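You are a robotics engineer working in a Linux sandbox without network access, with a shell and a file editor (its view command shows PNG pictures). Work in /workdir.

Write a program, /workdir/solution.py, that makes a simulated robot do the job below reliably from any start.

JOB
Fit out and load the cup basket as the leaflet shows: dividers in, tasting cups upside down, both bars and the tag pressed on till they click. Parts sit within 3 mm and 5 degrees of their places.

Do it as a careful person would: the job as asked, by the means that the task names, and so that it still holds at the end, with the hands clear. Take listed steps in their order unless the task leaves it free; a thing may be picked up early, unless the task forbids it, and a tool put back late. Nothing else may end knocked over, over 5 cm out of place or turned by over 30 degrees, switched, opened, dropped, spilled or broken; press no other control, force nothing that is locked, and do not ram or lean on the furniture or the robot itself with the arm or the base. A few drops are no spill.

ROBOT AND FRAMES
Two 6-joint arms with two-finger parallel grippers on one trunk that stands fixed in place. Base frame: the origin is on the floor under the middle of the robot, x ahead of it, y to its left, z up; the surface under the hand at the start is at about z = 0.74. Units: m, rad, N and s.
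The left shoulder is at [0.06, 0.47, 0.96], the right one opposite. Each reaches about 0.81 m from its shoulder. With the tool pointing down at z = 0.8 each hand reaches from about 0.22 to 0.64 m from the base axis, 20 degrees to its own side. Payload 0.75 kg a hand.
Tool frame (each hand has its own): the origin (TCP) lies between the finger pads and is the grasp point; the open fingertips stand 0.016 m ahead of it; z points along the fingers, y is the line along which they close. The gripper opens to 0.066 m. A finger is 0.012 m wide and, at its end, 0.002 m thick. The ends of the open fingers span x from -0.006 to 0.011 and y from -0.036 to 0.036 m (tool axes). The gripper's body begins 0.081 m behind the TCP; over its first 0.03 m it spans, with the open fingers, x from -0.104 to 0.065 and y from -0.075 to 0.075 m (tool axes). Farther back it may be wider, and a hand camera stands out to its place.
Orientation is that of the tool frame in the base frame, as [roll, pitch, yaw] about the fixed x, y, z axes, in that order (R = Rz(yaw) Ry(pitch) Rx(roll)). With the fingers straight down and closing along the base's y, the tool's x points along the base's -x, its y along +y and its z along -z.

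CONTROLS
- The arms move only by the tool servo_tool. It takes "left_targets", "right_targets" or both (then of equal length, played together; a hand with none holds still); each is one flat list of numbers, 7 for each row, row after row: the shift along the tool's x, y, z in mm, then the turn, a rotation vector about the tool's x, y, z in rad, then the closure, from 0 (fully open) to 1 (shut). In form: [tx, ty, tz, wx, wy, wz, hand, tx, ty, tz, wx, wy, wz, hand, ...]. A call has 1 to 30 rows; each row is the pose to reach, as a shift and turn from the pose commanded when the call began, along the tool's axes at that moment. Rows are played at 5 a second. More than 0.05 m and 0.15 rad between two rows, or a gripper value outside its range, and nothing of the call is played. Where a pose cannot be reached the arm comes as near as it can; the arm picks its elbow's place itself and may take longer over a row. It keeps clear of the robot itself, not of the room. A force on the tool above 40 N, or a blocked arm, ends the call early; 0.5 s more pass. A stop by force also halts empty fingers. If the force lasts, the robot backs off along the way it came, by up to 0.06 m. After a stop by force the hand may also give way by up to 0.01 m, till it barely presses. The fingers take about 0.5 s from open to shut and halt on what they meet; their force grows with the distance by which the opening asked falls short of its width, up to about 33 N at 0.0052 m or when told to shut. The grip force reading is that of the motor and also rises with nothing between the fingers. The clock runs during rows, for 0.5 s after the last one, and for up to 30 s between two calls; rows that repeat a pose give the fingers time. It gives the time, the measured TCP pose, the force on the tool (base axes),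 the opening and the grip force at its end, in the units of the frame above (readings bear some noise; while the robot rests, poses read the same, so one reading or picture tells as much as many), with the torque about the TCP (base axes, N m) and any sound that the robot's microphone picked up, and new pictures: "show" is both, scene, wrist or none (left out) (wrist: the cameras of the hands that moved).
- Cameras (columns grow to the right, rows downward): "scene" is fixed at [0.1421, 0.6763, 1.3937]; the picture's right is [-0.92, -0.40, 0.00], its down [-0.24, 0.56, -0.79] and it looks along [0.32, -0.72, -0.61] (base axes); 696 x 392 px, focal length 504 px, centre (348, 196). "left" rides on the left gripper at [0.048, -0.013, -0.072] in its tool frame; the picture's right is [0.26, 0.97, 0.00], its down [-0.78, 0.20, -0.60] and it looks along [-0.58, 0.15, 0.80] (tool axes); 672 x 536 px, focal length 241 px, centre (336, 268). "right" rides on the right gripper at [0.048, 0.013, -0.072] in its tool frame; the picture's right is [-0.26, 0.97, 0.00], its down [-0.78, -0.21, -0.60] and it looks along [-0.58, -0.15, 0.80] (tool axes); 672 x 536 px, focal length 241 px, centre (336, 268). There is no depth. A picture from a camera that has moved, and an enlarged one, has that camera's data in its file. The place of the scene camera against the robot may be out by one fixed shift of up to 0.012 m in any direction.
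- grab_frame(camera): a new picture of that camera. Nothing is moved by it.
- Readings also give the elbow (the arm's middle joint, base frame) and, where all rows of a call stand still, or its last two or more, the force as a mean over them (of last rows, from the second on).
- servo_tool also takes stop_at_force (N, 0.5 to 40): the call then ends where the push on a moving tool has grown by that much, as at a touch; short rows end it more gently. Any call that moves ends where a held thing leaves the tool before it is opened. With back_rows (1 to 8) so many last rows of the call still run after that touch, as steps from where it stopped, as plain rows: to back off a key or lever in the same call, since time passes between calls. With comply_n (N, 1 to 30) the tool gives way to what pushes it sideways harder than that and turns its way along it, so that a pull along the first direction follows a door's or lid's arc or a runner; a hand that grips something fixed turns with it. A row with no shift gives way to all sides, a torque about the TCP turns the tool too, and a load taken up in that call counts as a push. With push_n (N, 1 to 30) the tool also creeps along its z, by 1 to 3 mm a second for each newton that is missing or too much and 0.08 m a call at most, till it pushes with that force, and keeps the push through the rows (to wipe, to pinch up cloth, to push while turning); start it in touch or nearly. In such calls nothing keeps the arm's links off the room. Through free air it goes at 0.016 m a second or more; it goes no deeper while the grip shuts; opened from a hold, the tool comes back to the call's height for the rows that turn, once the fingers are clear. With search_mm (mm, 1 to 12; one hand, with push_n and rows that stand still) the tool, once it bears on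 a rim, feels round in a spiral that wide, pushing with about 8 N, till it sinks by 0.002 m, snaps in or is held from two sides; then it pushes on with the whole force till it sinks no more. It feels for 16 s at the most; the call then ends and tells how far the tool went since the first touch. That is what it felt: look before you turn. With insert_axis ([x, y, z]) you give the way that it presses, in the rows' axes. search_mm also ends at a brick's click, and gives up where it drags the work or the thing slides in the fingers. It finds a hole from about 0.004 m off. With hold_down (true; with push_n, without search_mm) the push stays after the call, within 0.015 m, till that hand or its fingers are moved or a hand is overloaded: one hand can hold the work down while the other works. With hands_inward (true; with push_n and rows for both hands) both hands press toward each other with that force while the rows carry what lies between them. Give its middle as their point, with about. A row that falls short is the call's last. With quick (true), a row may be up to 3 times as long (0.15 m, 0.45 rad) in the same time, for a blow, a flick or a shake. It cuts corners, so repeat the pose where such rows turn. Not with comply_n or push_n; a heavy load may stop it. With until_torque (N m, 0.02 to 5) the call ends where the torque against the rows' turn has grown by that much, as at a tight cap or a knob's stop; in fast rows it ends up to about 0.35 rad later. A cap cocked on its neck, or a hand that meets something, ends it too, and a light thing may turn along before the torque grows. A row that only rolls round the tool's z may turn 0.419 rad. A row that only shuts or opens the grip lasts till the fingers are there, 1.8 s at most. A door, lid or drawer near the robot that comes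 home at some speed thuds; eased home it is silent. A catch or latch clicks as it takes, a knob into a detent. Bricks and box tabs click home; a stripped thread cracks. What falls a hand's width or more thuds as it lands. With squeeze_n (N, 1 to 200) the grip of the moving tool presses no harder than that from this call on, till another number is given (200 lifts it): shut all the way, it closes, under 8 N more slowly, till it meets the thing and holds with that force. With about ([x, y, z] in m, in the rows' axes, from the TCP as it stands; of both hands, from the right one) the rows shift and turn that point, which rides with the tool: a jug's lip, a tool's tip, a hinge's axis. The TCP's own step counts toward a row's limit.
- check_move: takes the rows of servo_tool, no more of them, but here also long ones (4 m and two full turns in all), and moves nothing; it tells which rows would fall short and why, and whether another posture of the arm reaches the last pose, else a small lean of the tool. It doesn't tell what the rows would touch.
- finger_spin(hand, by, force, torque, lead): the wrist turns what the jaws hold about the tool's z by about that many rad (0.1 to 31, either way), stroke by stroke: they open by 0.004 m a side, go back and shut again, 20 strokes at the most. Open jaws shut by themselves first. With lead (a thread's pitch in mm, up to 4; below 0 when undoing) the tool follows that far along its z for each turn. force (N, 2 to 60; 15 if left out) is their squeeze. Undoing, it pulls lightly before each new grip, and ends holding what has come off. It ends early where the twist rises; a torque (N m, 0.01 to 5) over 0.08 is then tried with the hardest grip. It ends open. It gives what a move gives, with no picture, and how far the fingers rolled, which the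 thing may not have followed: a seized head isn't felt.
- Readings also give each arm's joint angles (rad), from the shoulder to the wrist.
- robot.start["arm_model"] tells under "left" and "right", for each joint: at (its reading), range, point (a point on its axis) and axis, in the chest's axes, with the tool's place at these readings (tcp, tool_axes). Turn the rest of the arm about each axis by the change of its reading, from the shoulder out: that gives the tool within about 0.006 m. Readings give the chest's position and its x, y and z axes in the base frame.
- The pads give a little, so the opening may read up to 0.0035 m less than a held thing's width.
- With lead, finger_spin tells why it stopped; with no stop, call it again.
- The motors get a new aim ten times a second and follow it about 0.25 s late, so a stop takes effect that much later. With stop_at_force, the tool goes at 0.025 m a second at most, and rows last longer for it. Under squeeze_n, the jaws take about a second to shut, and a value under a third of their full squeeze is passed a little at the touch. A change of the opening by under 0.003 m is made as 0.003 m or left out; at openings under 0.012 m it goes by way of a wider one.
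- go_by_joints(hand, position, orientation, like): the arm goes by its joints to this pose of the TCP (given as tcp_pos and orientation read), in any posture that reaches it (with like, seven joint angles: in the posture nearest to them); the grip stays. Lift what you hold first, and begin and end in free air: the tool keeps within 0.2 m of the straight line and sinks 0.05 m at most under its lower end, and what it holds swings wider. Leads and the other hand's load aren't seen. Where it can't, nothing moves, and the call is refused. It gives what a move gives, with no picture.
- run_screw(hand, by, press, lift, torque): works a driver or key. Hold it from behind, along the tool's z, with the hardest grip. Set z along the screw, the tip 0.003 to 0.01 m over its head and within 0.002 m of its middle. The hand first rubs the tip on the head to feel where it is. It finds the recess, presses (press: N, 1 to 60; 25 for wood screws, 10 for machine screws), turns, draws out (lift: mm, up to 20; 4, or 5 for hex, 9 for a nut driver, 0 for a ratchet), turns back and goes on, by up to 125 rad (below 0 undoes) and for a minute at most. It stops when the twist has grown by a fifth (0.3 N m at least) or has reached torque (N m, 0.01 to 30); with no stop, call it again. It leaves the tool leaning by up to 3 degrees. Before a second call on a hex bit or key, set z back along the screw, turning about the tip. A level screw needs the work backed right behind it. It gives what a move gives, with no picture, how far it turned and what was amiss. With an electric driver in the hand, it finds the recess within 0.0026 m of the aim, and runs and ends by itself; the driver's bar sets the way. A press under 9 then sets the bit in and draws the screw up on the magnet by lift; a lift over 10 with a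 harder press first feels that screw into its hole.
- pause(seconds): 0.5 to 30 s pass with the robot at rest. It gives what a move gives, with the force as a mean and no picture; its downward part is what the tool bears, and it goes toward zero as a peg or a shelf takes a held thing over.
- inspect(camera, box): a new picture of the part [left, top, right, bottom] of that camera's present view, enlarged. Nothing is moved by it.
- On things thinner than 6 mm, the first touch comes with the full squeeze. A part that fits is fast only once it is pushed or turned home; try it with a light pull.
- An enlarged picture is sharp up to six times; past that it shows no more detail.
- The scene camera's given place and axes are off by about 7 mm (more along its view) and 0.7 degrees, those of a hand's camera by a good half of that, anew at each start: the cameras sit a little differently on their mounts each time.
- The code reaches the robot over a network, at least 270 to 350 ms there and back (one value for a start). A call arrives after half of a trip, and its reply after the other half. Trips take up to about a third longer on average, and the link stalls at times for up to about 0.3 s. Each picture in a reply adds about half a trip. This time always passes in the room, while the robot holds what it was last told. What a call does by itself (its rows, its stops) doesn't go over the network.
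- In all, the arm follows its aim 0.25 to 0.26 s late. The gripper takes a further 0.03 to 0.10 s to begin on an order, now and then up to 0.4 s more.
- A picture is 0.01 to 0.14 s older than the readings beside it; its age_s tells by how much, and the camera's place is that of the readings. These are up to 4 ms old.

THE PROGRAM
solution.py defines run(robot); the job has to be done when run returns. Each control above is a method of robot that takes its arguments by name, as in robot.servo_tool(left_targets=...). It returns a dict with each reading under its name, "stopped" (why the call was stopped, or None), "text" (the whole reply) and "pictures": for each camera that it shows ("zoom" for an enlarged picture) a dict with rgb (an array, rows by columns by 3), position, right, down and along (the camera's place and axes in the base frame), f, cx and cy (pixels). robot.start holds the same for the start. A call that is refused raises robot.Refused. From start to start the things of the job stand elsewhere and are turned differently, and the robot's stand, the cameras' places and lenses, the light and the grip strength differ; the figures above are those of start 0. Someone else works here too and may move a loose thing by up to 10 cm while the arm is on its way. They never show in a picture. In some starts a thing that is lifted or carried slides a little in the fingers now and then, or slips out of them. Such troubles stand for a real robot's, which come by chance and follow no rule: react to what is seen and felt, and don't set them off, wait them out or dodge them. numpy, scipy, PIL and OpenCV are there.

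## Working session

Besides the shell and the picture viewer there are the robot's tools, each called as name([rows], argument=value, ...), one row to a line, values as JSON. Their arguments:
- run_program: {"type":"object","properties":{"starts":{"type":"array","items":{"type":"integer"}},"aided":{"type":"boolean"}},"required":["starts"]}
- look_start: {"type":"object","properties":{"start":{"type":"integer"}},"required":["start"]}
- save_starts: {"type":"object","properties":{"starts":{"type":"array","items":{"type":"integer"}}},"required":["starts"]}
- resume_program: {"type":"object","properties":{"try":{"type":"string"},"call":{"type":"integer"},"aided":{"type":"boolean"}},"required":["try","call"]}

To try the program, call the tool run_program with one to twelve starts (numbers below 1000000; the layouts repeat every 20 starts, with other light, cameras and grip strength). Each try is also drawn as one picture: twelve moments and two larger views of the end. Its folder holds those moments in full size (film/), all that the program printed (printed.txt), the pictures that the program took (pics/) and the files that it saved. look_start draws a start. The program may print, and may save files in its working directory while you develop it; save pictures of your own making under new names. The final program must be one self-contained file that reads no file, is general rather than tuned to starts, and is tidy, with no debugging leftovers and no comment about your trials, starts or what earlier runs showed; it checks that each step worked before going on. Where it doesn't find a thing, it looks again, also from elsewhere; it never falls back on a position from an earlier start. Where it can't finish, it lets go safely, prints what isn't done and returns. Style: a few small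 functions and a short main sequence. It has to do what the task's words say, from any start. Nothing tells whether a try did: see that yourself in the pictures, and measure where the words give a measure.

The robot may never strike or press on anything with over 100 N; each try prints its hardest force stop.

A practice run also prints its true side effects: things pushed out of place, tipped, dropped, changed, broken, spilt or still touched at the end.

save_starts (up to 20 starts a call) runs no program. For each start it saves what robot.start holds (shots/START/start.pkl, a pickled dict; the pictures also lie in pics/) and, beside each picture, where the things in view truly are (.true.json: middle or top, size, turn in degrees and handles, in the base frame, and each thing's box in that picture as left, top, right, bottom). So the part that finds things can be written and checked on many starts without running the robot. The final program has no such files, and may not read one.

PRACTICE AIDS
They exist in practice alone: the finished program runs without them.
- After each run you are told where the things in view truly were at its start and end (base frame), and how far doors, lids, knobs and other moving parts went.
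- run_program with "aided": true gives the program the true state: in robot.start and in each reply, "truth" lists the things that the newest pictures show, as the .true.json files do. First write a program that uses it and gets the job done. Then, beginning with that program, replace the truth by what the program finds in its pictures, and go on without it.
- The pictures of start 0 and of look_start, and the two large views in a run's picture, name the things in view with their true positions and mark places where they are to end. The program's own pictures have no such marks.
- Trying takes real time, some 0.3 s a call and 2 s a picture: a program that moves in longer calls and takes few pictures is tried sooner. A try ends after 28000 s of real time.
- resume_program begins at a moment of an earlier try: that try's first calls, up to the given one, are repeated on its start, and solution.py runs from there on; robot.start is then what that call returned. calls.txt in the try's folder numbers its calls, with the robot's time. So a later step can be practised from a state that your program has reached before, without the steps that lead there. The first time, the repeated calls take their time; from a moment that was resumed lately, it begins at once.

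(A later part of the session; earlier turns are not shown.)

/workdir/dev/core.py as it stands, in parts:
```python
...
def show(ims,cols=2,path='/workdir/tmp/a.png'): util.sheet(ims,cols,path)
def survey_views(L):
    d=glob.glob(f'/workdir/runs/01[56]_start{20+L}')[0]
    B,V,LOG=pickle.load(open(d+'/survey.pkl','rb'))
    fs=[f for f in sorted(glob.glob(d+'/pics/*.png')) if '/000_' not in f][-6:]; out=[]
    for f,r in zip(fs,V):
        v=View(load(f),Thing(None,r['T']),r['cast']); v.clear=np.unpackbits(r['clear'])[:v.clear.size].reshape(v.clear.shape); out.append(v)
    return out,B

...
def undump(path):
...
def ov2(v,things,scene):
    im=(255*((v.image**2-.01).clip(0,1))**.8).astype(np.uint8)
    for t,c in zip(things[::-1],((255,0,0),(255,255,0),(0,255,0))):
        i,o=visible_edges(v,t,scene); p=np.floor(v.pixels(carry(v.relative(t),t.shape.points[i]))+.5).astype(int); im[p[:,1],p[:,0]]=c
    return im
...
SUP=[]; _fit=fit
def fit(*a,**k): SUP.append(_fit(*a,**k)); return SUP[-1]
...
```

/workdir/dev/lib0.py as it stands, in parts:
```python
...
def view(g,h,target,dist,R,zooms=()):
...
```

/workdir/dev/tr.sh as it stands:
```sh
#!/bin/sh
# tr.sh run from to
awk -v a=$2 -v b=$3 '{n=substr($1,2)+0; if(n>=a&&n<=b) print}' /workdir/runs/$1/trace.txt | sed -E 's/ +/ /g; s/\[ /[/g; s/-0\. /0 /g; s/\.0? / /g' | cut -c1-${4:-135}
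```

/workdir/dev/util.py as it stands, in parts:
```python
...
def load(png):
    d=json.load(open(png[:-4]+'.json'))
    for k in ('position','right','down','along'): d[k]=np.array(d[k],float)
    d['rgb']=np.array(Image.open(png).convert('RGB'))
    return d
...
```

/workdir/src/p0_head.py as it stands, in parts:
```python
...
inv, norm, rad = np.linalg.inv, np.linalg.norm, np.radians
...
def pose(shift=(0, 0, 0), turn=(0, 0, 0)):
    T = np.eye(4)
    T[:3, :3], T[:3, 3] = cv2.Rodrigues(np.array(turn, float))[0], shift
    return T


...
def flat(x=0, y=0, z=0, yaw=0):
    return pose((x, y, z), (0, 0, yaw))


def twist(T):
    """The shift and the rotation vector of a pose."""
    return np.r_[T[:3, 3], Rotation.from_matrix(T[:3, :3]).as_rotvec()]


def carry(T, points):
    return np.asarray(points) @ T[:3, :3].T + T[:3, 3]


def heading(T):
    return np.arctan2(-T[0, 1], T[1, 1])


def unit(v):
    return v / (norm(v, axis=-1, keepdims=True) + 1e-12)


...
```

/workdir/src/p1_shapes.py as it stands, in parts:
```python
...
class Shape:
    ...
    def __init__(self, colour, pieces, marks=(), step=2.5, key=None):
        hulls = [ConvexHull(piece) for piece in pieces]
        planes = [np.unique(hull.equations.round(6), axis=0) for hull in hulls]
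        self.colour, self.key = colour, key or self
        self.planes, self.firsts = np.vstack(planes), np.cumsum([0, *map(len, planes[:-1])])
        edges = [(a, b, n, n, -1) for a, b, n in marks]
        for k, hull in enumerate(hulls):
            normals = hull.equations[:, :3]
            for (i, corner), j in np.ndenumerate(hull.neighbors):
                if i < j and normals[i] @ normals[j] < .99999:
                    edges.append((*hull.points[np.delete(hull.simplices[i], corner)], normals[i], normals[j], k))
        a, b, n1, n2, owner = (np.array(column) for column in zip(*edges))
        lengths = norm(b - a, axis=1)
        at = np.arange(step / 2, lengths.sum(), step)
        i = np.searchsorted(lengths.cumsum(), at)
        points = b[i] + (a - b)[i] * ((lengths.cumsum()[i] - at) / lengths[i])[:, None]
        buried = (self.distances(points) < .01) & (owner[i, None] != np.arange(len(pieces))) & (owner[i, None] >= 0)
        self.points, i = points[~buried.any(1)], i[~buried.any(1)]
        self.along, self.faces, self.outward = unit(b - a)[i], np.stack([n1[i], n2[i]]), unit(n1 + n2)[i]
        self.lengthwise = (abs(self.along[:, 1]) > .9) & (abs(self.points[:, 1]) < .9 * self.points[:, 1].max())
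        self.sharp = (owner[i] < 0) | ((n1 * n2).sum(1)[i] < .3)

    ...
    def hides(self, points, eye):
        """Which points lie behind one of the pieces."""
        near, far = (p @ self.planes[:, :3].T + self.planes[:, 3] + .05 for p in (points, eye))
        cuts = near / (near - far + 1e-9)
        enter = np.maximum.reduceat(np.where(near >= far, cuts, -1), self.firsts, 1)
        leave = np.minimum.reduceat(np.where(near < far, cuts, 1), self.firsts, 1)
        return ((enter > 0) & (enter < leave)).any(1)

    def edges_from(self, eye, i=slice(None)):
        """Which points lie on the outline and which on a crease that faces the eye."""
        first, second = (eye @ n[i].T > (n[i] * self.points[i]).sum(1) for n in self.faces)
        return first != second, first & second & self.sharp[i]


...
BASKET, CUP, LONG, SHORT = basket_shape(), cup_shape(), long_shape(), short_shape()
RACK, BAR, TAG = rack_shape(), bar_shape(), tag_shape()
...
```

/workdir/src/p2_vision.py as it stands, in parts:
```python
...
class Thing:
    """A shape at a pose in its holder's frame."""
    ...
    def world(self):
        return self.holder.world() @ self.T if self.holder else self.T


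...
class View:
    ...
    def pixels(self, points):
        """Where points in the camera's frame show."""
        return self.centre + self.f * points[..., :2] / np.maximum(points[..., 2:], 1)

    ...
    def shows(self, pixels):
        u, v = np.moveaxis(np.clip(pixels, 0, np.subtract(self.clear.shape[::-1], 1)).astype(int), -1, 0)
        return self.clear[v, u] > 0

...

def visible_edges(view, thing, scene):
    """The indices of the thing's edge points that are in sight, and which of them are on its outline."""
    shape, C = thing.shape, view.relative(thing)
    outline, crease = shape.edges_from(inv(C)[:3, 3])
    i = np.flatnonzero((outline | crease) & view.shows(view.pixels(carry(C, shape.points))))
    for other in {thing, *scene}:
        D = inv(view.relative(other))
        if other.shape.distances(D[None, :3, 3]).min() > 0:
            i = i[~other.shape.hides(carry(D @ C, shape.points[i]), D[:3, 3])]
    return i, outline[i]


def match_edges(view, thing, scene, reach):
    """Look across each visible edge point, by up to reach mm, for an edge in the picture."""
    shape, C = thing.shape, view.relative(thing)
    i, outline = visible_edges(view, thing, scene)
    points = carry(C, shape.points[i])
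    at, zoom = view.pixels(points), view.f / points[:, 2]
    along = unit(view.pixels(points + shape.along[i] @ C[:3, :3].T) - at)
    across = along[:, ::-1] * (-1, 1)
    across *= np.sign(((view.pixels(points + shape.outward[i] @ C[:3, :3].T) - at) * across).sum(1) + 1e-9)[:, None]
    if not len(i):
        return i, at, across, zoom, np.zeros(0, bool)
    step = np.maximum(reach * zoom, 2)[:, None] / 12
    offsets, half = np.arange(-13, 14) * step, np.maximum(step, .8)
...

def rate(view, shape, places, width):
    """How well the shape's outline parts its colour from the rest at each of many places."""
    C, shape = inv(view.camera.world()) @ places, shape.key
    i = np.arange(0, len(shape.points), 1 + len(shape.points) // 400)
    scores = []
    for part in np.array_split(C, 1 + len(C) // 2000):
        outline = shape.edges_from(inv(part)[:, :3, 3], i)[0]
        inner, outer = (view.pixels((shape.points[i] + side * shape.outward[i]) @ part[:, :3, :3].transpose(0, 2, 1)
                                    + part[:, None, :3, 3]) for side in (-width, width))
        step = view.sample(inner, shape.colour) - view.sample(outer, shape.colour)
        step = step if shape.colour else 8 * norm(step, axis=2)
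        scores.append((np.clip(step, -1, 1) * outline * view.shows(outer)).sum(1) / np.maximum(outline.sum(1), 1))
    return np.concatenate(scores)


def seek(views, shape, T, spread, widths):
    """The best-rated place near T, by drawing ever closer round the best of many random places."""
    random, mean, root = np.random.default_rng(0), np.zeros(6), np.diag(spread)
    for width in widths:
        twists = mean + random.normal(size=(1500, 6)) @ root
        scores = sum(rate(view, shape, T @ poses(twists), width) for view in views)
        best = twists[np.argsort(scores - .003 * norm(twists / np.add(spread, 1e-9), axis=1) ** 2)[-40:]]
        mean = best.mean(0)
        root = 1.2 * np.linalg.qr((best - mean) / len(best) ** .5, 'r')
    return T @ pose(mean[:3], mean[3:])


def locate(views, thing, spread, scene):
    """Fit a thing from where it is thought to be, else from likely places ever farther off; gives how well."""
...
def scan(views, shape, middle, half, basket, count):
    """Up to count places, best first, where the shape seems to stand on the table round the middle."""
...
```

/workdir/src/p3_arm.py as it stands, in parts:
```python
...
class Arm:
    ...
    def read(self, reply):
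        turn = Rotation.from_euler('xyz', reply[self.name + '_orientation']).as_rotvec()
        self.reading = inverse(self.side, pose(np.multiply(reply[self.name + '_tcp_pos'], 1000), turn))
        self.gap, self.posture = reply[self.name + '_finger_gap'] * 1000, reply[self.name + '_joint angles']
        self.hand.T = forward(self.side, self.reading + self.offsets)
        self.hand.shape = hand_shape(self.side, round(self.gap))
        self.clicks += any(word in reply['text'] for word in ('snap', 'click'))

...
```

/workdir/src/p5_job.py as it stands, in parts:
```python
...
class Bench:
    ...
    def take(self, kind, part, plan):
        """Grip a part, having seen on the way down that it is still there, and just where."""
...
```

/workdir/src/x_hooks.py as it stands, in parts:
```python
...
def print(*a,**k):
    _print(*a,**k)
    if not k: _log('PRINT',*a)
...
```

```bash
cd /workdir/dev; cat > t1.py <<'E'
from core import *
import cProfile,pstats
ims=[]
for run,n in (('027_start41',141),('027_start44',375)):
    views,a,k=undump(f'/workdir/runs/{run}/v{int(n):03d}_align.pkl')
    b,p,sc=a; T0=p.T
    spreads = {b: (3, 3, 1.5, .005, .005, .02), views[1].camera: (2, 2, 2, .006, .006, .006)}
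    pr=cProfile.Profile(); pr.enable()
    print(fit(views, spreads, sc, (5, 4, 3, 2)))
    print(fit(views,{p:(.5,3,3,.05,0,.01)},sc,(4,3,2,1.5,1)),twist(inv(T0)@p.T)*D)
    pr.disable()
    for v in views:
        i,at,ac,z,f=match_edges(v,p,sc,1); print(len(i),(~p.shape.lengthwise[i]).sum(),f.sum())
    ims+=[ov2(v,[b,p],sc) for v in views]
pstats.Stats(pr).sort_stats('tottime').print_stats(8)
show(ims[:4])
E
python t1.py | cut -c1-150
```

```text
[[0.85 0.91]]
[[0.52 0.98]] [-0.04 -0.93 -0.07 -0.85 -0.    0.26]
134 67 92
30 3 28
[[0.77 0.87]]
[[0.62 0.77]] [ 0.08 -1.56  1.13  0.17  0.   -0.43]
150 17 150
165 22 157
         44329 function calls (43909 primitive calls) in 0.209 seconds

   Ordered by: internal time
   List reduced from 156 to 8 due to restriction <8>

   ncalls  tottime  percall  cumtime  percall filename:lineno(function)
      270    0.041    0.000    0.092    0.000 /workdir/src/p1_shapes.py:62(hides)
      810    0.031    0.000    0.031    0.000 {method 'reduceat' of 'numpy.ufunc' objects}
      810    0.019    0.000    0.019    0.000 /workdir/src/p1_shapes.py:64(<genexpr>)
      216    0.016    0.000    0.016    0.000 {remap}
      288    0.012    0.000    0.029    0.000 /workdir/src/p2_vision.py:87(<genexpr>)
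       72    0.011    0.000    0.041    0.001 /workdir/src/p2_vision.py:85(profile)
     1168    0.010    0.000    0.010    0.000 {method 'reduce' of 'numpy.ufunc' objects}
      255    0.008    0.000    0.036    0.000 /workdir/src/p2_vision.py:112(errors)
```

View /workdir/tmp/a.png

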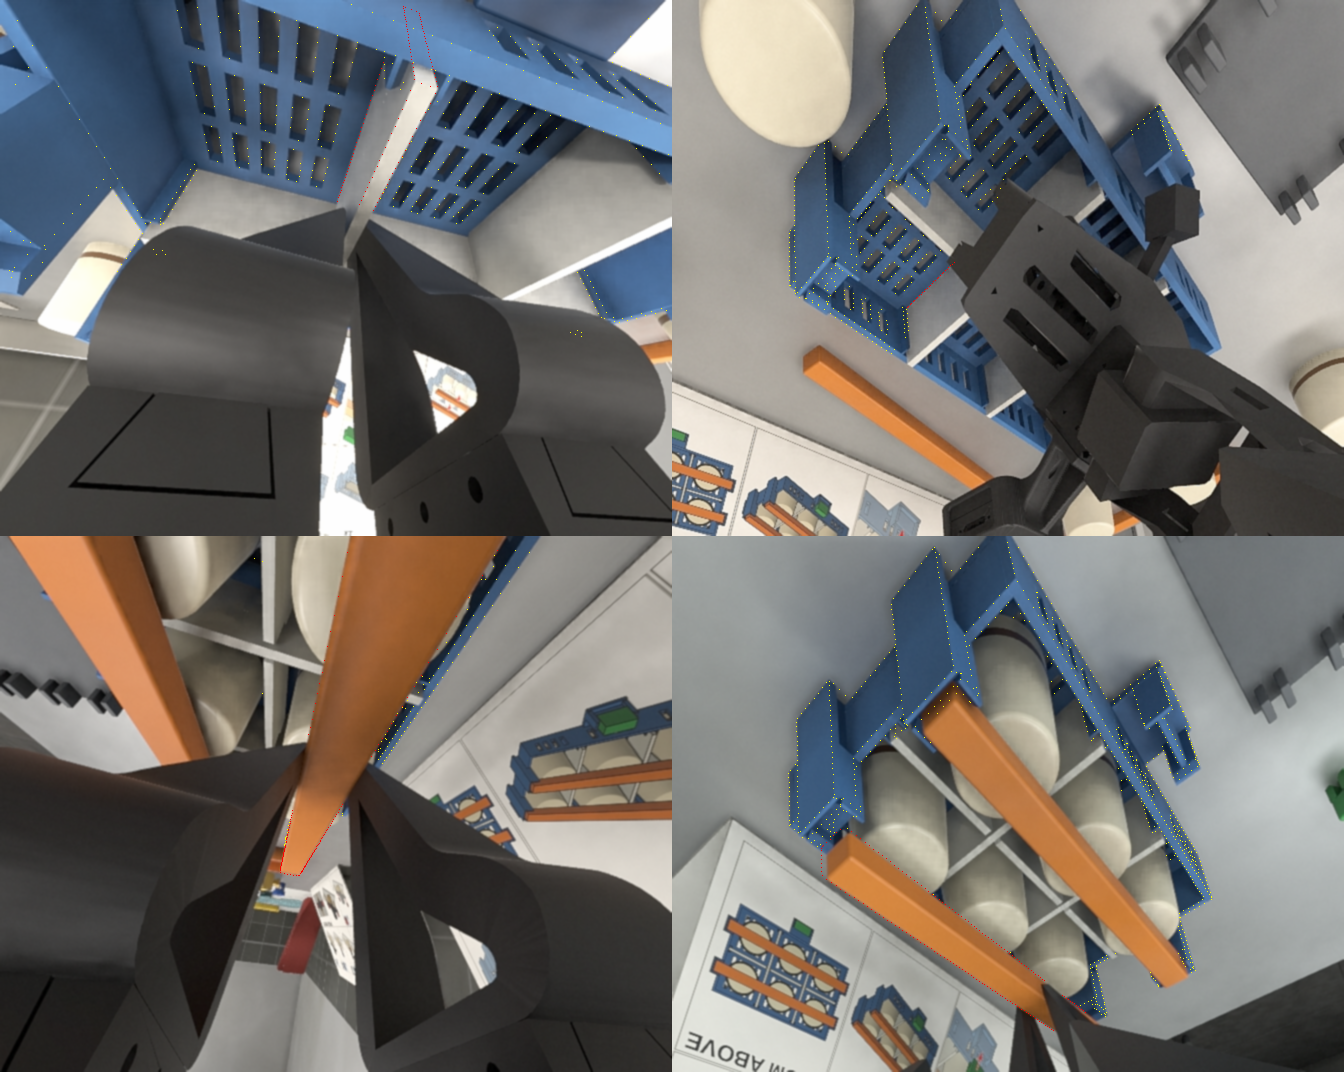

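```bash
cd /workdir; cp -r src src_v1
cd dev; cat > t2.py <<'E'
from core import *
import cProfile,pstats
views,B=survey_views(4)
x,y,z=B[:3,3]; z-=3.5
b=Thing(BASKET,flat(x,y,z,heading(B)))
pr=cProfile.Profile(); pr.enable()
for shape,n in((CUP,6),(BAR,2),(TAG,1),(RACK,1)):
    t=time.time(); area = ((x - 175, y, z), (130, 170)) if shape is RACK else ((480, y, z), (300, 480))
    f=scan(views,shape,*area,b,n+2); print(round(time.time()-t,1),[(T[:2,3].round().tolist(),round(sum(rate(v,shape,T[None],2.5)[0] for v in views),2)) for T in f])
pr.disable(); pstats.Stats(pr).sort_stats('tottime').print_stats(8)
E
python t2.py | cut -c1-260
```

```text
11.1 [([467.0, 234.0], np.float64(3.14)), ([353.0, -182.0], np.float64(3.02)), ([455.0, -167.0], np.float64(2.88)), ([374.0, 267.0], np.float64(2.83)), ([567.0, 202.0], np.float64(1.91)), ([640.0, -176.0], np.float64(1.64)), ([438.0, -132.0], np.float64(0.49))
10.6 [([496.0, 334.0], np.float64(2.73)), ([563.0, -284.0], np.float64(2.41)), ([557.0, -395.0], np.float64(0.84)), ([455.0, -445.0], np.float64(0.58))]
4.0 [([343.0, 153.0], np.float64(2.2)), ([751.0, 157.0], np.float64(0.37)), ([733.0, 238.0], np.float64(0.28))]
11.3 [([341.0, -5.0], np.float64(1.05)), ([413.0, -1.0], np.float64(0.67)), ([484.0, -121.0], np.float64(0.4))]
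         94224 function calls (94222 primitive calls) in 37.004 seconds

   Ordered by: internal time
   List reduced from 129 to 8 due to restriction <8>

   ncalls  tottime  percall  cumtime  percall filename:lineno(function)
     1332   15.624    0.012   15.624    0.012 /workdir/src/p2_vision.py:40(pixels)
     1926    8.760    0.005   24.367    0.013 /workdir/src/p2_vision.py:139(<genexpr>)
     1332    3.640    0.003    3.640    0.003 {remap}
      690    1.617    0.002    4.819    0.007 /workdir/src/p2_vision.py:50(shows)
     3352    1.438    0.000    1.438    0.000 {method 'astype' of 'numpy.ndarray' objects}
     1926    0.898    0.000    0.921    0.000 /workdir/src/p1_shapes.py:72(<genexpr>)
      456    0.637    0.001   36.201    0.079 /workdir/src/p2_vision.py:132(rate)
```

```bash
cd /workdir; python - <<'E'
p='src/p2_vision.py'; s=open(p).read()
a=s.index('def rate('); b=s.index('def seek(')
s=s[:a]+'''def rate(view, shape, places, width):
    """How well the shape's outline parts its colour from the rest at each of many places."""
    if len(places) > 1000:
        return np.concatenate([rate(view, shape, half, width) for half in np.array_split(places, 2)])
    C, shape = inv(view.camera.world()) @ places, shape.key
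    i = np.arange(0, len(shape.points), 1 + len(shape.points) // 300)
    outline = shape.edges_from(inv(C)[:, :3, 3], i)[0]
    (rows, columns), picked, spots = view.clear.shape, np.flatnonzero(outline), []
    for side in (-width, width):
        points = np.c_[shape.points[i] + side * shape.outward[i], np.ones(len(i))].T.astype(np.float32)
        x, y, z = ((C[:, axis].astype(np.float32) @ points).take(picked) for axis in range(3))
        u, v = (np.clip(view.f * a / np.maximum(z, 1) + size / 2, 0, size - 1).astype(int)
                for a, size in ((x, columns), (y, rows)))
        spots.append(v * columns + u)
    image = view.colours[shape.colour].ravel() if shape.colour else view.image.reshape(-1, 3)
    step = image.take(spots[0], 0) - image.take(spots[1], 0)
    step = (step if shape.colour else np.minimum(8 * norm(step, axis=1), 1)) * view.clear.take(spots[1])
    return np.bincount(picked // len(i), step, len(places)) / np.maximum(outline.sum(1), 1)


'''+s[b:]
open(p,'w').write(s)
E
cd dev; python t2.py | cut -c1-260;  python - <<'E'
import json,glob
for f in sorted(glob.glob('/workdir/runs/027_start44/pics/*.json'))[::25]: d=json.load(open(f)); print(f[-14:],{k:d[k] for k in d if k in('f','cx','cy','width','height','focal_px','centre')}) 
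print(d)
E
```

```text
1.2 [([467.0, 233.0], np.float64(3.3)), ([455.0, -167.0], np.float64(3.01)), ([353.0, -182.0], np.float64(3.03)), ([374.0, 268.0], np.float64(2.95)), ([567.0, 202.0], np.float64(1.91)), ([640.0, -176.0], np.float64(1.49)), ([358.0, -140.0], np.float64(0.55)), 
1.4 [([496.0, 334.0], np.float64(2.8)), ([563.0, -284.0], np.float64(2.46)), ([454.0, -445.0], np.float64(0.6)), ([556.0, -395.0], np.float64(0.85))]
0.5 [([343.0, 153.0], np.float64(2.33)), ([752.0, 153.0], np.float64(0.38)), ([731.0, 237.0], np.float64(0.27))]
1.3 [([340.0, -6.0], np.float64(1.05)), ([413.0, -2.0], np.float64(0.68)), ([486.0, -121.0], np.float64(0.38))]
         280338 function calls (278728 primitive calls) in 4.413 seconds

   Ordered by: internal time
   List reduced from 147 to 8 due to restriction <8>

   ncalls  tottime  percall  cumtime  percall filename:lineno(function)
    11340    0.677    0.000    0.677    0.000 {method 'take' of 'numpy.ndarray' objects}
     3780    0.613    0.000    0.639    0.000 /workdir/src/p1_shapes.py:72(<genexpr>)
    10080    0.603    0.000    1.148    0.000 /workdir/src/p2_vision.py:142(<genexpr>)
 2064/456    0.575    0.000    3.929    0.009 /workdir/src/p2_vision.py:132(rate)
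     7560    0.254    0.000    0.431    0.000 /workdir/src/p2_vision.py:143(<genexpr>)
    17968    0.171    0.000    0.171    0.000 {method 'astype' of 'numpy.ndarray' objects}
     3940    0.151    0.000    0.151    0.000 {method 'reduce' of 'numpy.ufunc' objects}


/000_left.json {'f': 241.2, 'cx': 336.0, 'cy': 268.0}
/077_zoom.json {'f': 246.3, 'cx': 336.0, 'cy': 273.6}
/138_zoom.json {'f': 566.8, 'cx': 319.6, 'cy': 629.7}
/216_zoom.json {'f': 265.8, 'cx': 370.2, 'cy': 295.2}
/288_zoom.json {'f': 559.8, 'cx': 351.1, 'cy': 621.9}
/355_zoom.json {'f': 564.6, 'cx': 320.8, 'cy': 627.3}
/420_zoom.json {'f': 246.3, 'cx': 336.0, 'cy': 273.6}
/484_zoom.json {'f': 560.9, 'cx': 351.1, 'cy': 623.2}
{'position': [0.3919, -0.2157, 1.0611], 'right': [-0.7666, 0.6214, 0.1619], 'down': [0.3325, 0.1683, 0.928], 'along': [0.5494, 0.7652, -0.3356], 'f': 560.9, 'cx': 351.1, 'cy': 623.2, 'age_s': 0.033}
```

```bash
cd /workdir; python - <<'E'
p='src/p2_vision.py'; s=open(p).read()
s=s.replace('''        u, v = (np.clip(view.f * a / np.maximum(z, 1) + size / 2, 0, size - 1).astype(int)
                for a, size in ((x, columns), (y, rows)))
''','''        u, v = (np.clip(view.f * a / np.maximum(z, 1) + centre + .5, 0, size - 1).astype(int)
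                for a, centre, size in zip((x, y), view.centre, (columns, rows)))
''')
open(p,'w').write(s)
p='src/p1_shapes.py'; s=open(p).read()
s=s.replace('''        """Which points lie behind one of the pieces."""
        near, far = (p @ self.planes[:, :3].T + self.planes[:, 3] + .05 for p in (points, eye))''','''        """Which points lie behind one of the pieces, or deep in it."""
        near, far = (p @ self.planes[:, :3].T + self.planes[:, 3] for p in (points + 2 * unit(eye - points), eye))''')
s=s.replace('''np.where(near >= far, cuts, -1), self.firsts, 1)''','''np.where(near >= far, cuts, 0), self.firsts, 1)''')
s=s.replace('''        return ((enter > 0) & (enter < leave)).any(1)''','''        return (np.maximum(enter, 0) < leave).any(1)''')
open(p,'w').write(s)
E
cd dev; cat > t3.py <<'E'
from core import *
# replay all align dumps with frozen roll: nominal vs seek
import re
for run in sys.argv[1:]:
  for f in sorted(glob.glob(f'/workdir/runs/{run}/v*_align.pkl')):
    views,a,k=undump(f); b,p,sc=a; T0=p.T
    if p.shape is CUP: continue
    spreads = {b: (3, 3, 1.5, .005, .005, .02), views[1].camera: (2, 2, 2, .006, .006, .006)}
    sb=fit(views, spreads, sc, (5, 4, 3, 2))
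    sp=(.5,3,3,.05,0,.01)
    s=fit(views,{p:sp},sc,(4,3,2,1.5,1)); d=twist(inv(T0)@p.T)*D; T1=p.T; p.T=T0; w=p.world()
    p.T=T0@inv(w)@seek(views,p.shape,w,np.multiply(sp,1.5),(3,2.5,2,1.5,1))
    s2=fit(views,{p:sp},sc,(4,3,2,1.5,1)); d2=twist(inv(T1)@p.T)*D
    print(run[-2:],f[-13:-10],{id(LONG):'L',id(SHORT):'S',id(BAR):'B',id(TAG):'T'}[id(p.shape)],'z%3.0f'%(inv(b.T)@p.world())[2,3],(sb[0]*100).astype(int),(s[0]*100).astype(int),d.round(1)[[1,2,3]],*(((s2[0]*100).astype(int),d2.round(1)[[1,2,3]]) if abs(d2).max()>.8 else ()))
E
python t3.py 027_start41 027_start42 027_start44 | head -90
```

```text
41 080 L z 60 [89 92] [92 96] [-1.1  1.5  0.2]
41 088 L z 36 [89 91] [92 95] [-0.1 -0.1 -0.2]
41 091 L z  9 [88 91] [84 95] [-0.2 -0.  -0.3]
41 095 L z  8 [88 94] [89 95] [ 0.5 -0.4  0.2]
41 106 S z 63 [84 93] [85 84] [ 0.2 -0.4  0.3]
41 112 S z 42 [86 93] [82 98] [ 0.  -0.  -0.2]
41 115 S z  8 [86 95] [83 91] [ 0.  -0.1  0.1]
41 119 S z  2 [63 49] [74 74] [-0.3 -1.  -0.4] [63 98] [-0.  -5.2 -0.2]
41 130 S z 62 [79 93] [93 84] [-0.5 -0.2  0.3]
41 138 S z 42 [81 92] [95 89] [-0.1 -0.  -0.3]
41 141 S z  9 [85 90] [88 97] [-0.2  0.  -0.2] [54 83] [-6.4  0.5  3.8]
41 144 S z 12 [47 38] [41 83] [-1.6 -0.2 -1. ] [35 91] [3.  3.6 0.6]
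41 147 S z 59 [43 49] [33 83] [ 1.1 -2.1  0.8] [55 84] [ 8.4 -1.1 -1.5]
41 154 S z 43 [42 52] [80 83] [0.1 0.2 0.3] [56 77] [-0.6 -0.4  2. ]
41 157 S z 20 [47 57] [78 94] [-4.  -0.4 -6.3] [80 89] [-1.4 -0.4 -1.2]
41 160 S z  9 [51 31] [60 91] [-0.5 -1.4 -0.9] [62 86] [-10.7   0.2   0.2]
41 163 S z 63 [50 44] [89 88] [-1.5 -1.4 -1.4]
41 169 S z 42 [51 49] [85 76] [-0.3 -0.8 -0.7]
41 172 S z  8 [55 25] [73 98] [-2.1 -0.2 -3.2] [74 96] [1.3 0.  1. ]
42 080 L z 60 [88 92] [87 94] [-0.4  1.6  0.2]
42 086 L z 38 [87 92] [88 95] [ 0.1  0.2 -0. ]
42 089 L z  9 [89 88] [85 97] [-0.2  0.1 -0.2]
42 093 L z  9 [88 92] [78 91] [ 0.3 -0.3  0.4]
42 104 S z 63 [85 92] [80 67] [1.  1.1 0.1]
42 112 S z 42 [86 92] [74 82] [ 0.1 -0.1  0. ]
42 115 S z 10 [86 91] [73 79] [ 0.1 -0.2  0.2]
42 118 S z  8 [87 92] [74 81] [ 0.  -0.   0.1]
42 122 S z  8 [83 91] [69 69] [-0.3 -0.   0.3]
42 133 S z 64 [80 88] [90 74] [0.2 0.6 0.3]
42 137 S z 36 [77 89] [83 79] [-0.1 -0.1 -0.4] [63 58] [-0.4 -4.8 -2.5]
42 140 S z  9 [81 90] [92 98] [-0.5  0.5 -0.2] [36 64] [-5.1 -0.6  6.1]
42 143 S z  9 [28 23] [38 38] [ 2.6 -1.3  2.1] [52 46] [ 1.5 -1.4 -0.2]
44 048 L z 60 [87 91] [91 97] [2.2 0.1 0.4]
44 055 L z 37 [86 90] [92 96] [-2.3 -0.1 -4.1]
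44 058 L z 64 [88 91] [87 95] [-0.2 -0.1 -0.2]
44 063 L z 32 [86 89] [90 97] [-0.2  0.  -0.2]
44 066 L z  8 [88 88] [95 97] [-0.4 -0.1 -0.5]
44 070 L z  8 [87 92] [81 95] [ 0.3 -0.6  0.2]
44 081 S z 61 [85 90] [79 73] [ 1. -3. -0.]
44 085 S z 42 [84 88] [76 82] [-0.   0.1  0. ]
44 088 S z  8 [85 88] [90 88] [ 0.2 -0.2  0.1] [61 87] [ 1.5 -0.   0. ]
44 092 S z  8 [83 90] [83 81] [-0.   0.1  0.2] [50 82] [ 2.8 -0.  -0.1]
44 103 S z 63 [82 89] [77 65] [ 0.7 -0.4 -0.3]
44 108 S z 41 [82 90] [77 83] [0.  0.1 0.1]
44 111 S z  8 [83 90] [93 78] [ 0.1 -0.4 -0. ] [60 77] [3.3 0.1 0.3]
44 115 S z  8 [80 90] [81 81] [-0.1  0.5  0.1] [50 80] [ 2.5 -0.   0.1]
44 295 B z 96 [69 83] [42 86] [5.1 0.5 0.2] [36 86] [7.7 0.6 1.5]
44 301 B z 79 [76 82] [89 91] [5.  3.1 0.5]
44 304 B z 94 [74 81] [80 90] [0.1 0.1 0.1]
44 308 B z 73 [76 83] [81 89] [-0.  -0.2  0.1]
44 312 B z 72 [76 82] [87 93] [-0.   0.9  0.7]
44 316 B z 72 [77 81] [90 93] [0.2 1.1 0.9]
44 319 B z 93 [75 83] [89 97] [-0.1 -0.1 -0.1]
44 324 B z 75 [77 83] [77 92] [ 0.  -0.2  0. ]
44 328 B z 72 [76 81] [85 94] [0.2 1.2 0.9]
44 332 B z 72 [77 82] [83 95] [-0.   1.2  0.9]
44 335 B z 91 [75 85] [83 97] [-0.2 -0.3 -0.1]
44 339 B z 75 [77 85] [84 94] [ 0.1 -0.4  0.1]
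44 343 B z 72 [76 83] [84 95] [0.4 1.3 0.7]
44 347 B z 70 [77 83] [86 95] [-0.3  0.5  0.3]
44 351 B z 71 [75 82] [81 98] [-0.8  0.2  0.3]
44 375 B z 91 [77 88] [61 77] [-1.9  1.2  0.2] [87 78] [-3.3  0.   0.1]
44 383 B z 79 [79 86] [68 90] [-2.5 -0.7 -0.5]
44 386 B z 92 [79 85] [53 96] [ 0.6 -0.2  0.1]
44 394 B z 72 [80 86] [71 94] [-0.5 -0.  -0.1]
44 398 B z 69 [79 85] [63 96] [-0.1 -0.1  0.1]
44 402 B z 69 [79 85] [74 97] [0.1 1.4 0.2]
44 405 B z 94 [79 87] [80 96] [-0.2 -0.  -0. ]
44 413 B z 69 [76 85] [69 91] [-0.  -0.5 -0.2]
44 417 B z 69 [78 85] [67 93] [-0.2 -0.6 -0.3]
44 421 B z 69 [78 85] [74 95] [-0.1  0.2 -0.1]
44 424 B z 97 [77 84] [77 92] [-0.2 -0.4 -0. ] [57 93] [ 4.1 -0.  -0. ]
44 432 B z 69 [75 83] [63 98] [ 0.3 -0.4 -0. ]
44 436 B z 69 [75 85] [70 92] [-0.3 -0.2 -0.3]
```

```bash
cd /workdir/dev; dev=1; ./tr.sh 027_start41 112 119; cat > t1.py <<'E'
from core import *
ims=[]
for run,n in (('027_start41',119),):
    views,a,k=undump(f'/workdir/runs/{run}/v{int(n):03d}_align.pkl')
    b,p,sc=a; T0=b.T; C0=views[1].camera.T
    spreads = {b: (3, 3, 1.5, .005, .005, .02), views[1].camera: (2, 2, 2, .006, .006, .006)}
    print(fit(views, spreads, sc, (5, 4, 3, 2)),twist(inv(T0)@b.T)*D,twist(inv(C0)@views[1].camera.T)*D)
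    ims+=[ov2(v,[b,p],sc) for v in views]
    b.T=T0; views[1].camera.T=C0
    for v in views: print(fit([v],{b:np.zeros(6)+1e-6},sc,(2,)))
    for v in views: b.T=T0; print(fit([v],{b:(3,3,3,.005,.005,.02)},sc,(4,3,2,2)),twist(inv(T0)@b.T)*D)
show(ims[:4])
E
python t1.py | cut -c1-150
```

```text
[112] align True 83 [85 91 89 99] [0 -0.3 -0.1 0 0 -0.1] [0 0 0 -0.2 0 0.1]
[112] miss [0 -0.3 34.6 0 0.1 0 ] held SHORT clicks 0
[115] align True 70 [86 93 72 90] [0.2 0.3 -0.2 0.1 0 0 ] [0 0.1 0 0.2 0.1 -0.2]
[115] miss [0.8 -0.5 0 -0.2 -0.2 0 ] held SHORT clicks 0
[119] align True 71 [59 49 77 77] [-0.1 -0.1 -0.4 0 -0.1 0 ] [-0.1 -0.4 -0.6 -0.6 -0.3 0.1]
[119] miss [0.4 -0.5 -0.8 -0.4 0.3 0.1] FREE SHORT clicks 0
[119] STEP 2
[[0.63 0.5 ]] [-0.15 -0.1  -0.44 -0.    0.01  0.01] [-1.37 -2.18  3.4   0.01 -0.03  0.07]
[[0.84 0.87]]
[[0.4  0.33]]
[[0.85 0.85]] [-0.15 -0.11 -0.46  0.05  0.02  0.02]
[[0.5  0.35]] [-2.36 -1.6   3.01 -0.06 -0.05  0.05]
```

View /workdir/tmp/a.png

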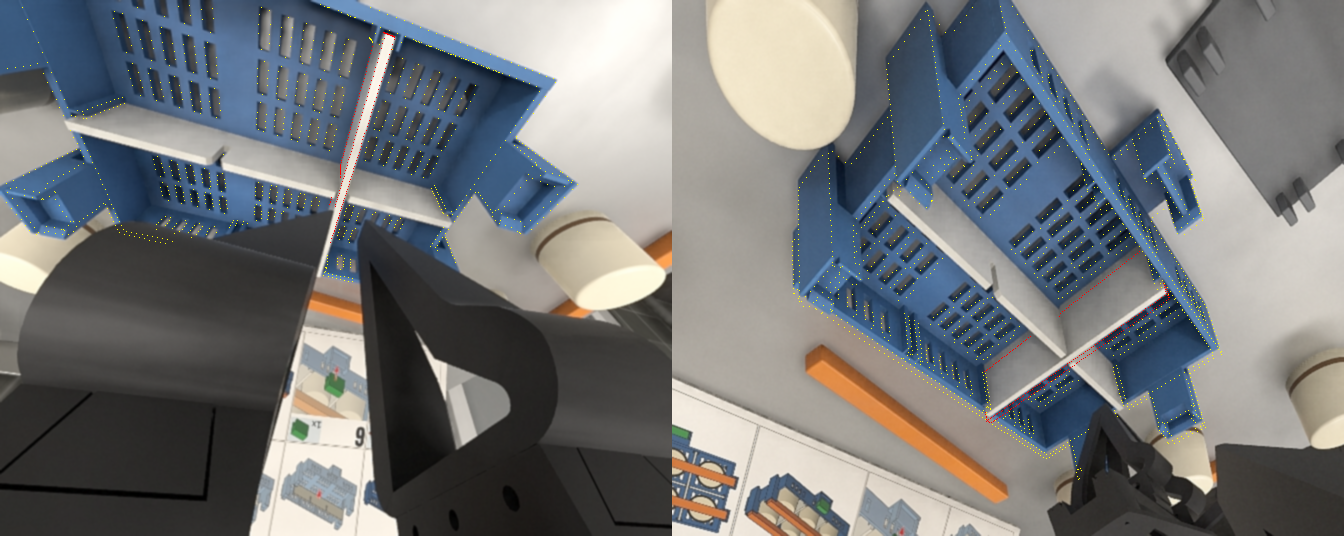

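```bash
cd /workdir/dev; cat > t4.py <<'E'
from core import *
for run in sys.argv[1:]:
  fs=sorted(glob.glob(f'/workdir/runs/{run}/v*_align.pkl'))
  for f in fs[:12:2]+fs[12::7]:
    views,a,k=undump(f); b,p,sc=a; T0=b.T; o=[]
    for v in views:
        b.T=T0; SUP.clear(); s=locate([v],b,(3,3,3,.005,.005,.02),sc); o+=[int(100*s),len(SUP),len(visible_edges(v,b,sc)[0]),(twist(inv(T0)@b.T)*D).round(1)]
    print(run[-2:],f[-13:-10],*o)
E
python t4.py 027_start41 027_start40 027_start45
```

```text
41 080 84 1 834 [ 0.1  1.3 -0.7 -0.   0.2  0.1] 84 1 1716 [ 0.5 -1.2 -0.7 -0.1  0.   0.1]
41 091 85 1 592 [ 0.4 -0.1  0.  -0.1  0.   0.1] 86 1 1445 [-0.4 -1.3 -1.5 -0.2 -0.   0.3]
41 106 78 1 845 [-0.  -0.1 -0.6  0.1  0.1  0.2] 85 1 1643 [-0.6 -0.1 -0.3  0.1  0.1  0.2]
41 115 88 1 480 [ 0.2  0.4 -0.2  0.   0.   0. ] 85 1 1346 [-1.7 -0.8 -2.5 -0.   0.2  0.1]
41 130 68 1 858 [-0.2  0.3 -1.  -0.   0.1 -0. ] 83 1 1065 [-0.7 -0.6 -0.6 -0.   0.1  0.1]
41 141 87 1 448 [ 0.  -0.2 -0.5 -0.   0.1  0. ] 81 1 631 [-0.9 -0.5 -1.4 -0.1  0.1  0. ]
41 147 59 4 846 [ 1.3 -4.3  0.6 -0.   0.1  1.7] 74 2 1040 [-0.4 -4.3 -1.9 -0.1  0.2  1.9]
40 084 34 4 931 [ 1.6  2.  -0.6  0.3 -0.3  1.2] 71 2 1738 [ 2.1  0.8 -0.6 -0.1  0.1  1.8]
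40 095 88 1 936 [-0.   1.   0.3  0.2  0.   0.8] 80 1 1736 [-0.7  0.5 -1.6 -0.1  0.2  0.9]
40 105 85 1 686 [ 0.4 -0.3  0.3  0.2 -0.1  0. ] 82 1 1518 [-1.2 -0.3 -2.3 -0.1  0.2  0.2]
40 120 78 1 1035 [ 0.3 -1.6  0.2 -0.1  0.1  0.1] 82 1 1646 [ 0.3 -1.3 -0.3  0.   0.1  0.2]
40 131 85 1 668 [ 0.6  0.2  0.6 -0.1 -0.1  0. ] 81 1 1354 [-0.6  0.4 -1.3 -0.   0.1  0.2]
40 146 72 1 1052 [-0.3  0.7  0.4 -0.2  0.1  0. ] 80 1 1091 [-0.2  0.3 -0.3  0.   0.1  0.1]
40 157 83 1 532 [ 0.3 -0.4  0.3 -0.3  0.1 -0. ] 79 1 641 [-1.3  0.  -2.3 -0.1  0.1  0.2]
40 193 58 4 901 [ 0.5  0.  -0.2  0.1  0.  -0.1] 77 1 1459 [ 0.2  1.4 -1.1  0.2  0.3 -0.1]
40 241 47 4 324 [ 0.7  0.5 -0.8  0.1 -0.  -0.1] 77 1 1385 [ 0.8  0.6 -1.8  0.2  0.2 -0.3]
40 335 81 1 392 [-1.5  0.4 -0.8  0.1  0.2 -0. ] 69 1 1125 [-0.  -0.8 -0.5 -0.   0.1  0.1]
40 388 67 1 723 [ 0.7 -0.5  0.1  0.2  0.  -0. ] 71 1 1045 [ 0.9 -1.7 -0.3 -0.1  0.1  0.1]
45 048 75 1 953 [-0.9  0.1 -0.3  0.1 -0.1 -0.3] 81 1 1736 [-1.  -0.   0.4  0.1  0.1 -0.2]
45 059 82 1 681 [ 0.2 -0.   0.3  0.  -0.2  0. ] 86 1 1517 [ 0.4  0.5 -0.1  0.1  0.1  0.1]
45 074 77 1 994 [-1.5 -0.6 -0.3  0.   0.2  0.2] 84 1 1669 [ 0.3 -0.4  0.   0.1  0.1  0.2]
45 084 86 1 599 [ 0.1  0.1  0.3 -0.   0.2  0. ] 83 1 1289 [ 1.3 -0.1 -1.1  0.   0.2  0. ]
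45 100 79 1 868 [ 1.5  1.3 -0.7  0.1 -0.   0.1] 74 1 1533 [ 1.9  2.4  0.2  0.1 -0.   0.1]
45 110 84 1 527 [ 0.   0.6 -0.2  0.1  0.1  0.1] 75 1 1167 [-0.4  1.8 -1.3  0.1  0.1 -0. ]
45 117 76 1 1055 [ 0.2  0.4 -0.3  0.1 -0.1 -0. ] 69 1 1530 [-0.8  1.4 -1.9  0.2  0.2 -0.1]
45 170 68 1 377 [-0.  -0.3  0.2 -0.   0.  -0.1] 71 1 1354 [-1.9  1.4 -2.1  0.2  0.2 -0.2]
45 220 79 1 299 [ 1.3 -1.  -0.1  0.3  0.1  0.1] 64 4 1028 [ 1.8 -3.2 -2.1 -0.2  0.2  0.1]
45 265 64 4 781 [ 0.1  0.3  0.2  0.2  0.  -0. ] 72 1 1121 [-0.7 -0.4 -2.  -0.1  0.2  0.1]
45 323 72 1 192 [-0.4 -0.  -0.1  0.2  0.1 -0.1] 71 1 964 [-1.2 -1.3 -2.7 -0.1  0.3  0. ]
45 393 56 4 93 [-1.2  1.3 -1.   0.3  0.6 -0.7] 76 1 873 [-0.1  0.6 -0.2 -0.   0.2 -0.2]
45 429 66 1 164 [ 0.6 -0.1  0.  -0.  -0.   0. ] 77 1 869 [-1.3  0.8 -2.2 -0.1  0.3  0.5]
45 463 34 4 123 [-0.1  0.7  1.5 -0.2  0.   0. ] 66 2 888 [-1.3 -3.  -2.6 -0.1  0.3  0.6]
```

```bash
cd /workdir; python - <<'E'
p='src/p1_shapes.py'; s=open(p).read()
s=s.replace('''        self.sharp = (owner[i] < 0) | ((n1 * n2).sum(1)[i] < .3)''','''        self.marked, self.sharp = owner[i] < 0, (owner[i] < 0) | ((n1 * n2).sum(1)[i] < .3)''')
open(p,'w').write(s)
p='src/p2_vision.py'; s=open(p).read()
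s=s.replace('''def visible_edges(view, thing, scene):''','''def visible_edges(view, thing, scene, marks=True):''')
s=s.replace('''    i = np.flatnonzero((outline | crease) & view.shows(view.pixels(carry(C, shape.points))))''','''    i = np.flatnonzero((outline | crease) & (marks | ~shape.marked) & view.shows(view.pixels(carry(C, shape.points))))''')
s=s.replace('''    i, outline = visible_edges(view, thing, scene)
    points''','''    i, outline = visible_edges(view, thing, scene, reach < MARK)
    points''')
s=s.replace("def visible_edges","MARK=2.6\ndef visible_edges")
open(p,'w').write(s)
E
cd dev; cat > t5.py <<'E'
from core import *
import core
rng=np.random.default_rng(0)
fs=[f for r in('40','41','44','45') for f in sorted(glob.glob(f'/workdir/runs/027_start{r}/v*_align.pkl'))[::6]]
V={'old':(99,(5,4,3,2,1.5,1)),'nomark':(2.6,(5,4,3,2,1.5,1)),'nomark8':(2.6,(8,6,4,3,2,1.5,1)),'nomark8b':(2.6,(8,8,6,6,4,3,2,1.5,1))}
res={k:[] for k in V}
for f in fs:
    views,a,k=undump(f); b,p,sc=a; cam=views[1].camera; C0=cam.T
    sp={b: (4, 4, 1.5, .005, .005, .03), cam: (2, 2, 2, .006, .006, .006)}
    core.MARK=2.6; s0=fit(views,sp,sc,(6,4,3,2,1.5,1)).mean(); T0=b.T; C1=cam.T
    if s0<.65: print('skip',f[-25:],s0); continue
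    for n in range(5):
        d=rng.normal(size=6)*(4,4,1,.003,.003,.025); e=rng.normal(size=6)*(1.5,1.5,1.5,.003,.003,.003)
        for k,(m,re) in V.items():
            core.MARK=m; b.T=T0@pose(d[:3],d[3:]); cam.T=C1@pose(e[:3],e[3:])
            s=fit(views,sp,sc,re).mean(); res[k].append((s/s0,abs(carry(inv(T0)@b.T,BASKET.points)-BASKET.points).max()))
for k,r in res.items(): r=np.array(r); print(k,len(r),'bad',(r[:,1]>1.5).sum(),'bad&highsup',((r[:,1]>1.5)&(r[:,0]>.85)).sum(),'lowsup',(r[:,0]<.85).sum())
E
time python t5.py
```

```text
skip 27_start41/v172_align.pkl 0.5444716761837385
old 165 bad 129 bad&highsup 12 lowsup 132
nomark 165 bad 128 bad&highsup 18 lowsup 118
nomark8 165 bad 82 bad&highsup 20 lowsup 75
nomark8b 165 bad 56 bad&highsup 30 lowsup 29
real	4m10.401s
user	7m28.353s
sys	0m0.322s
```

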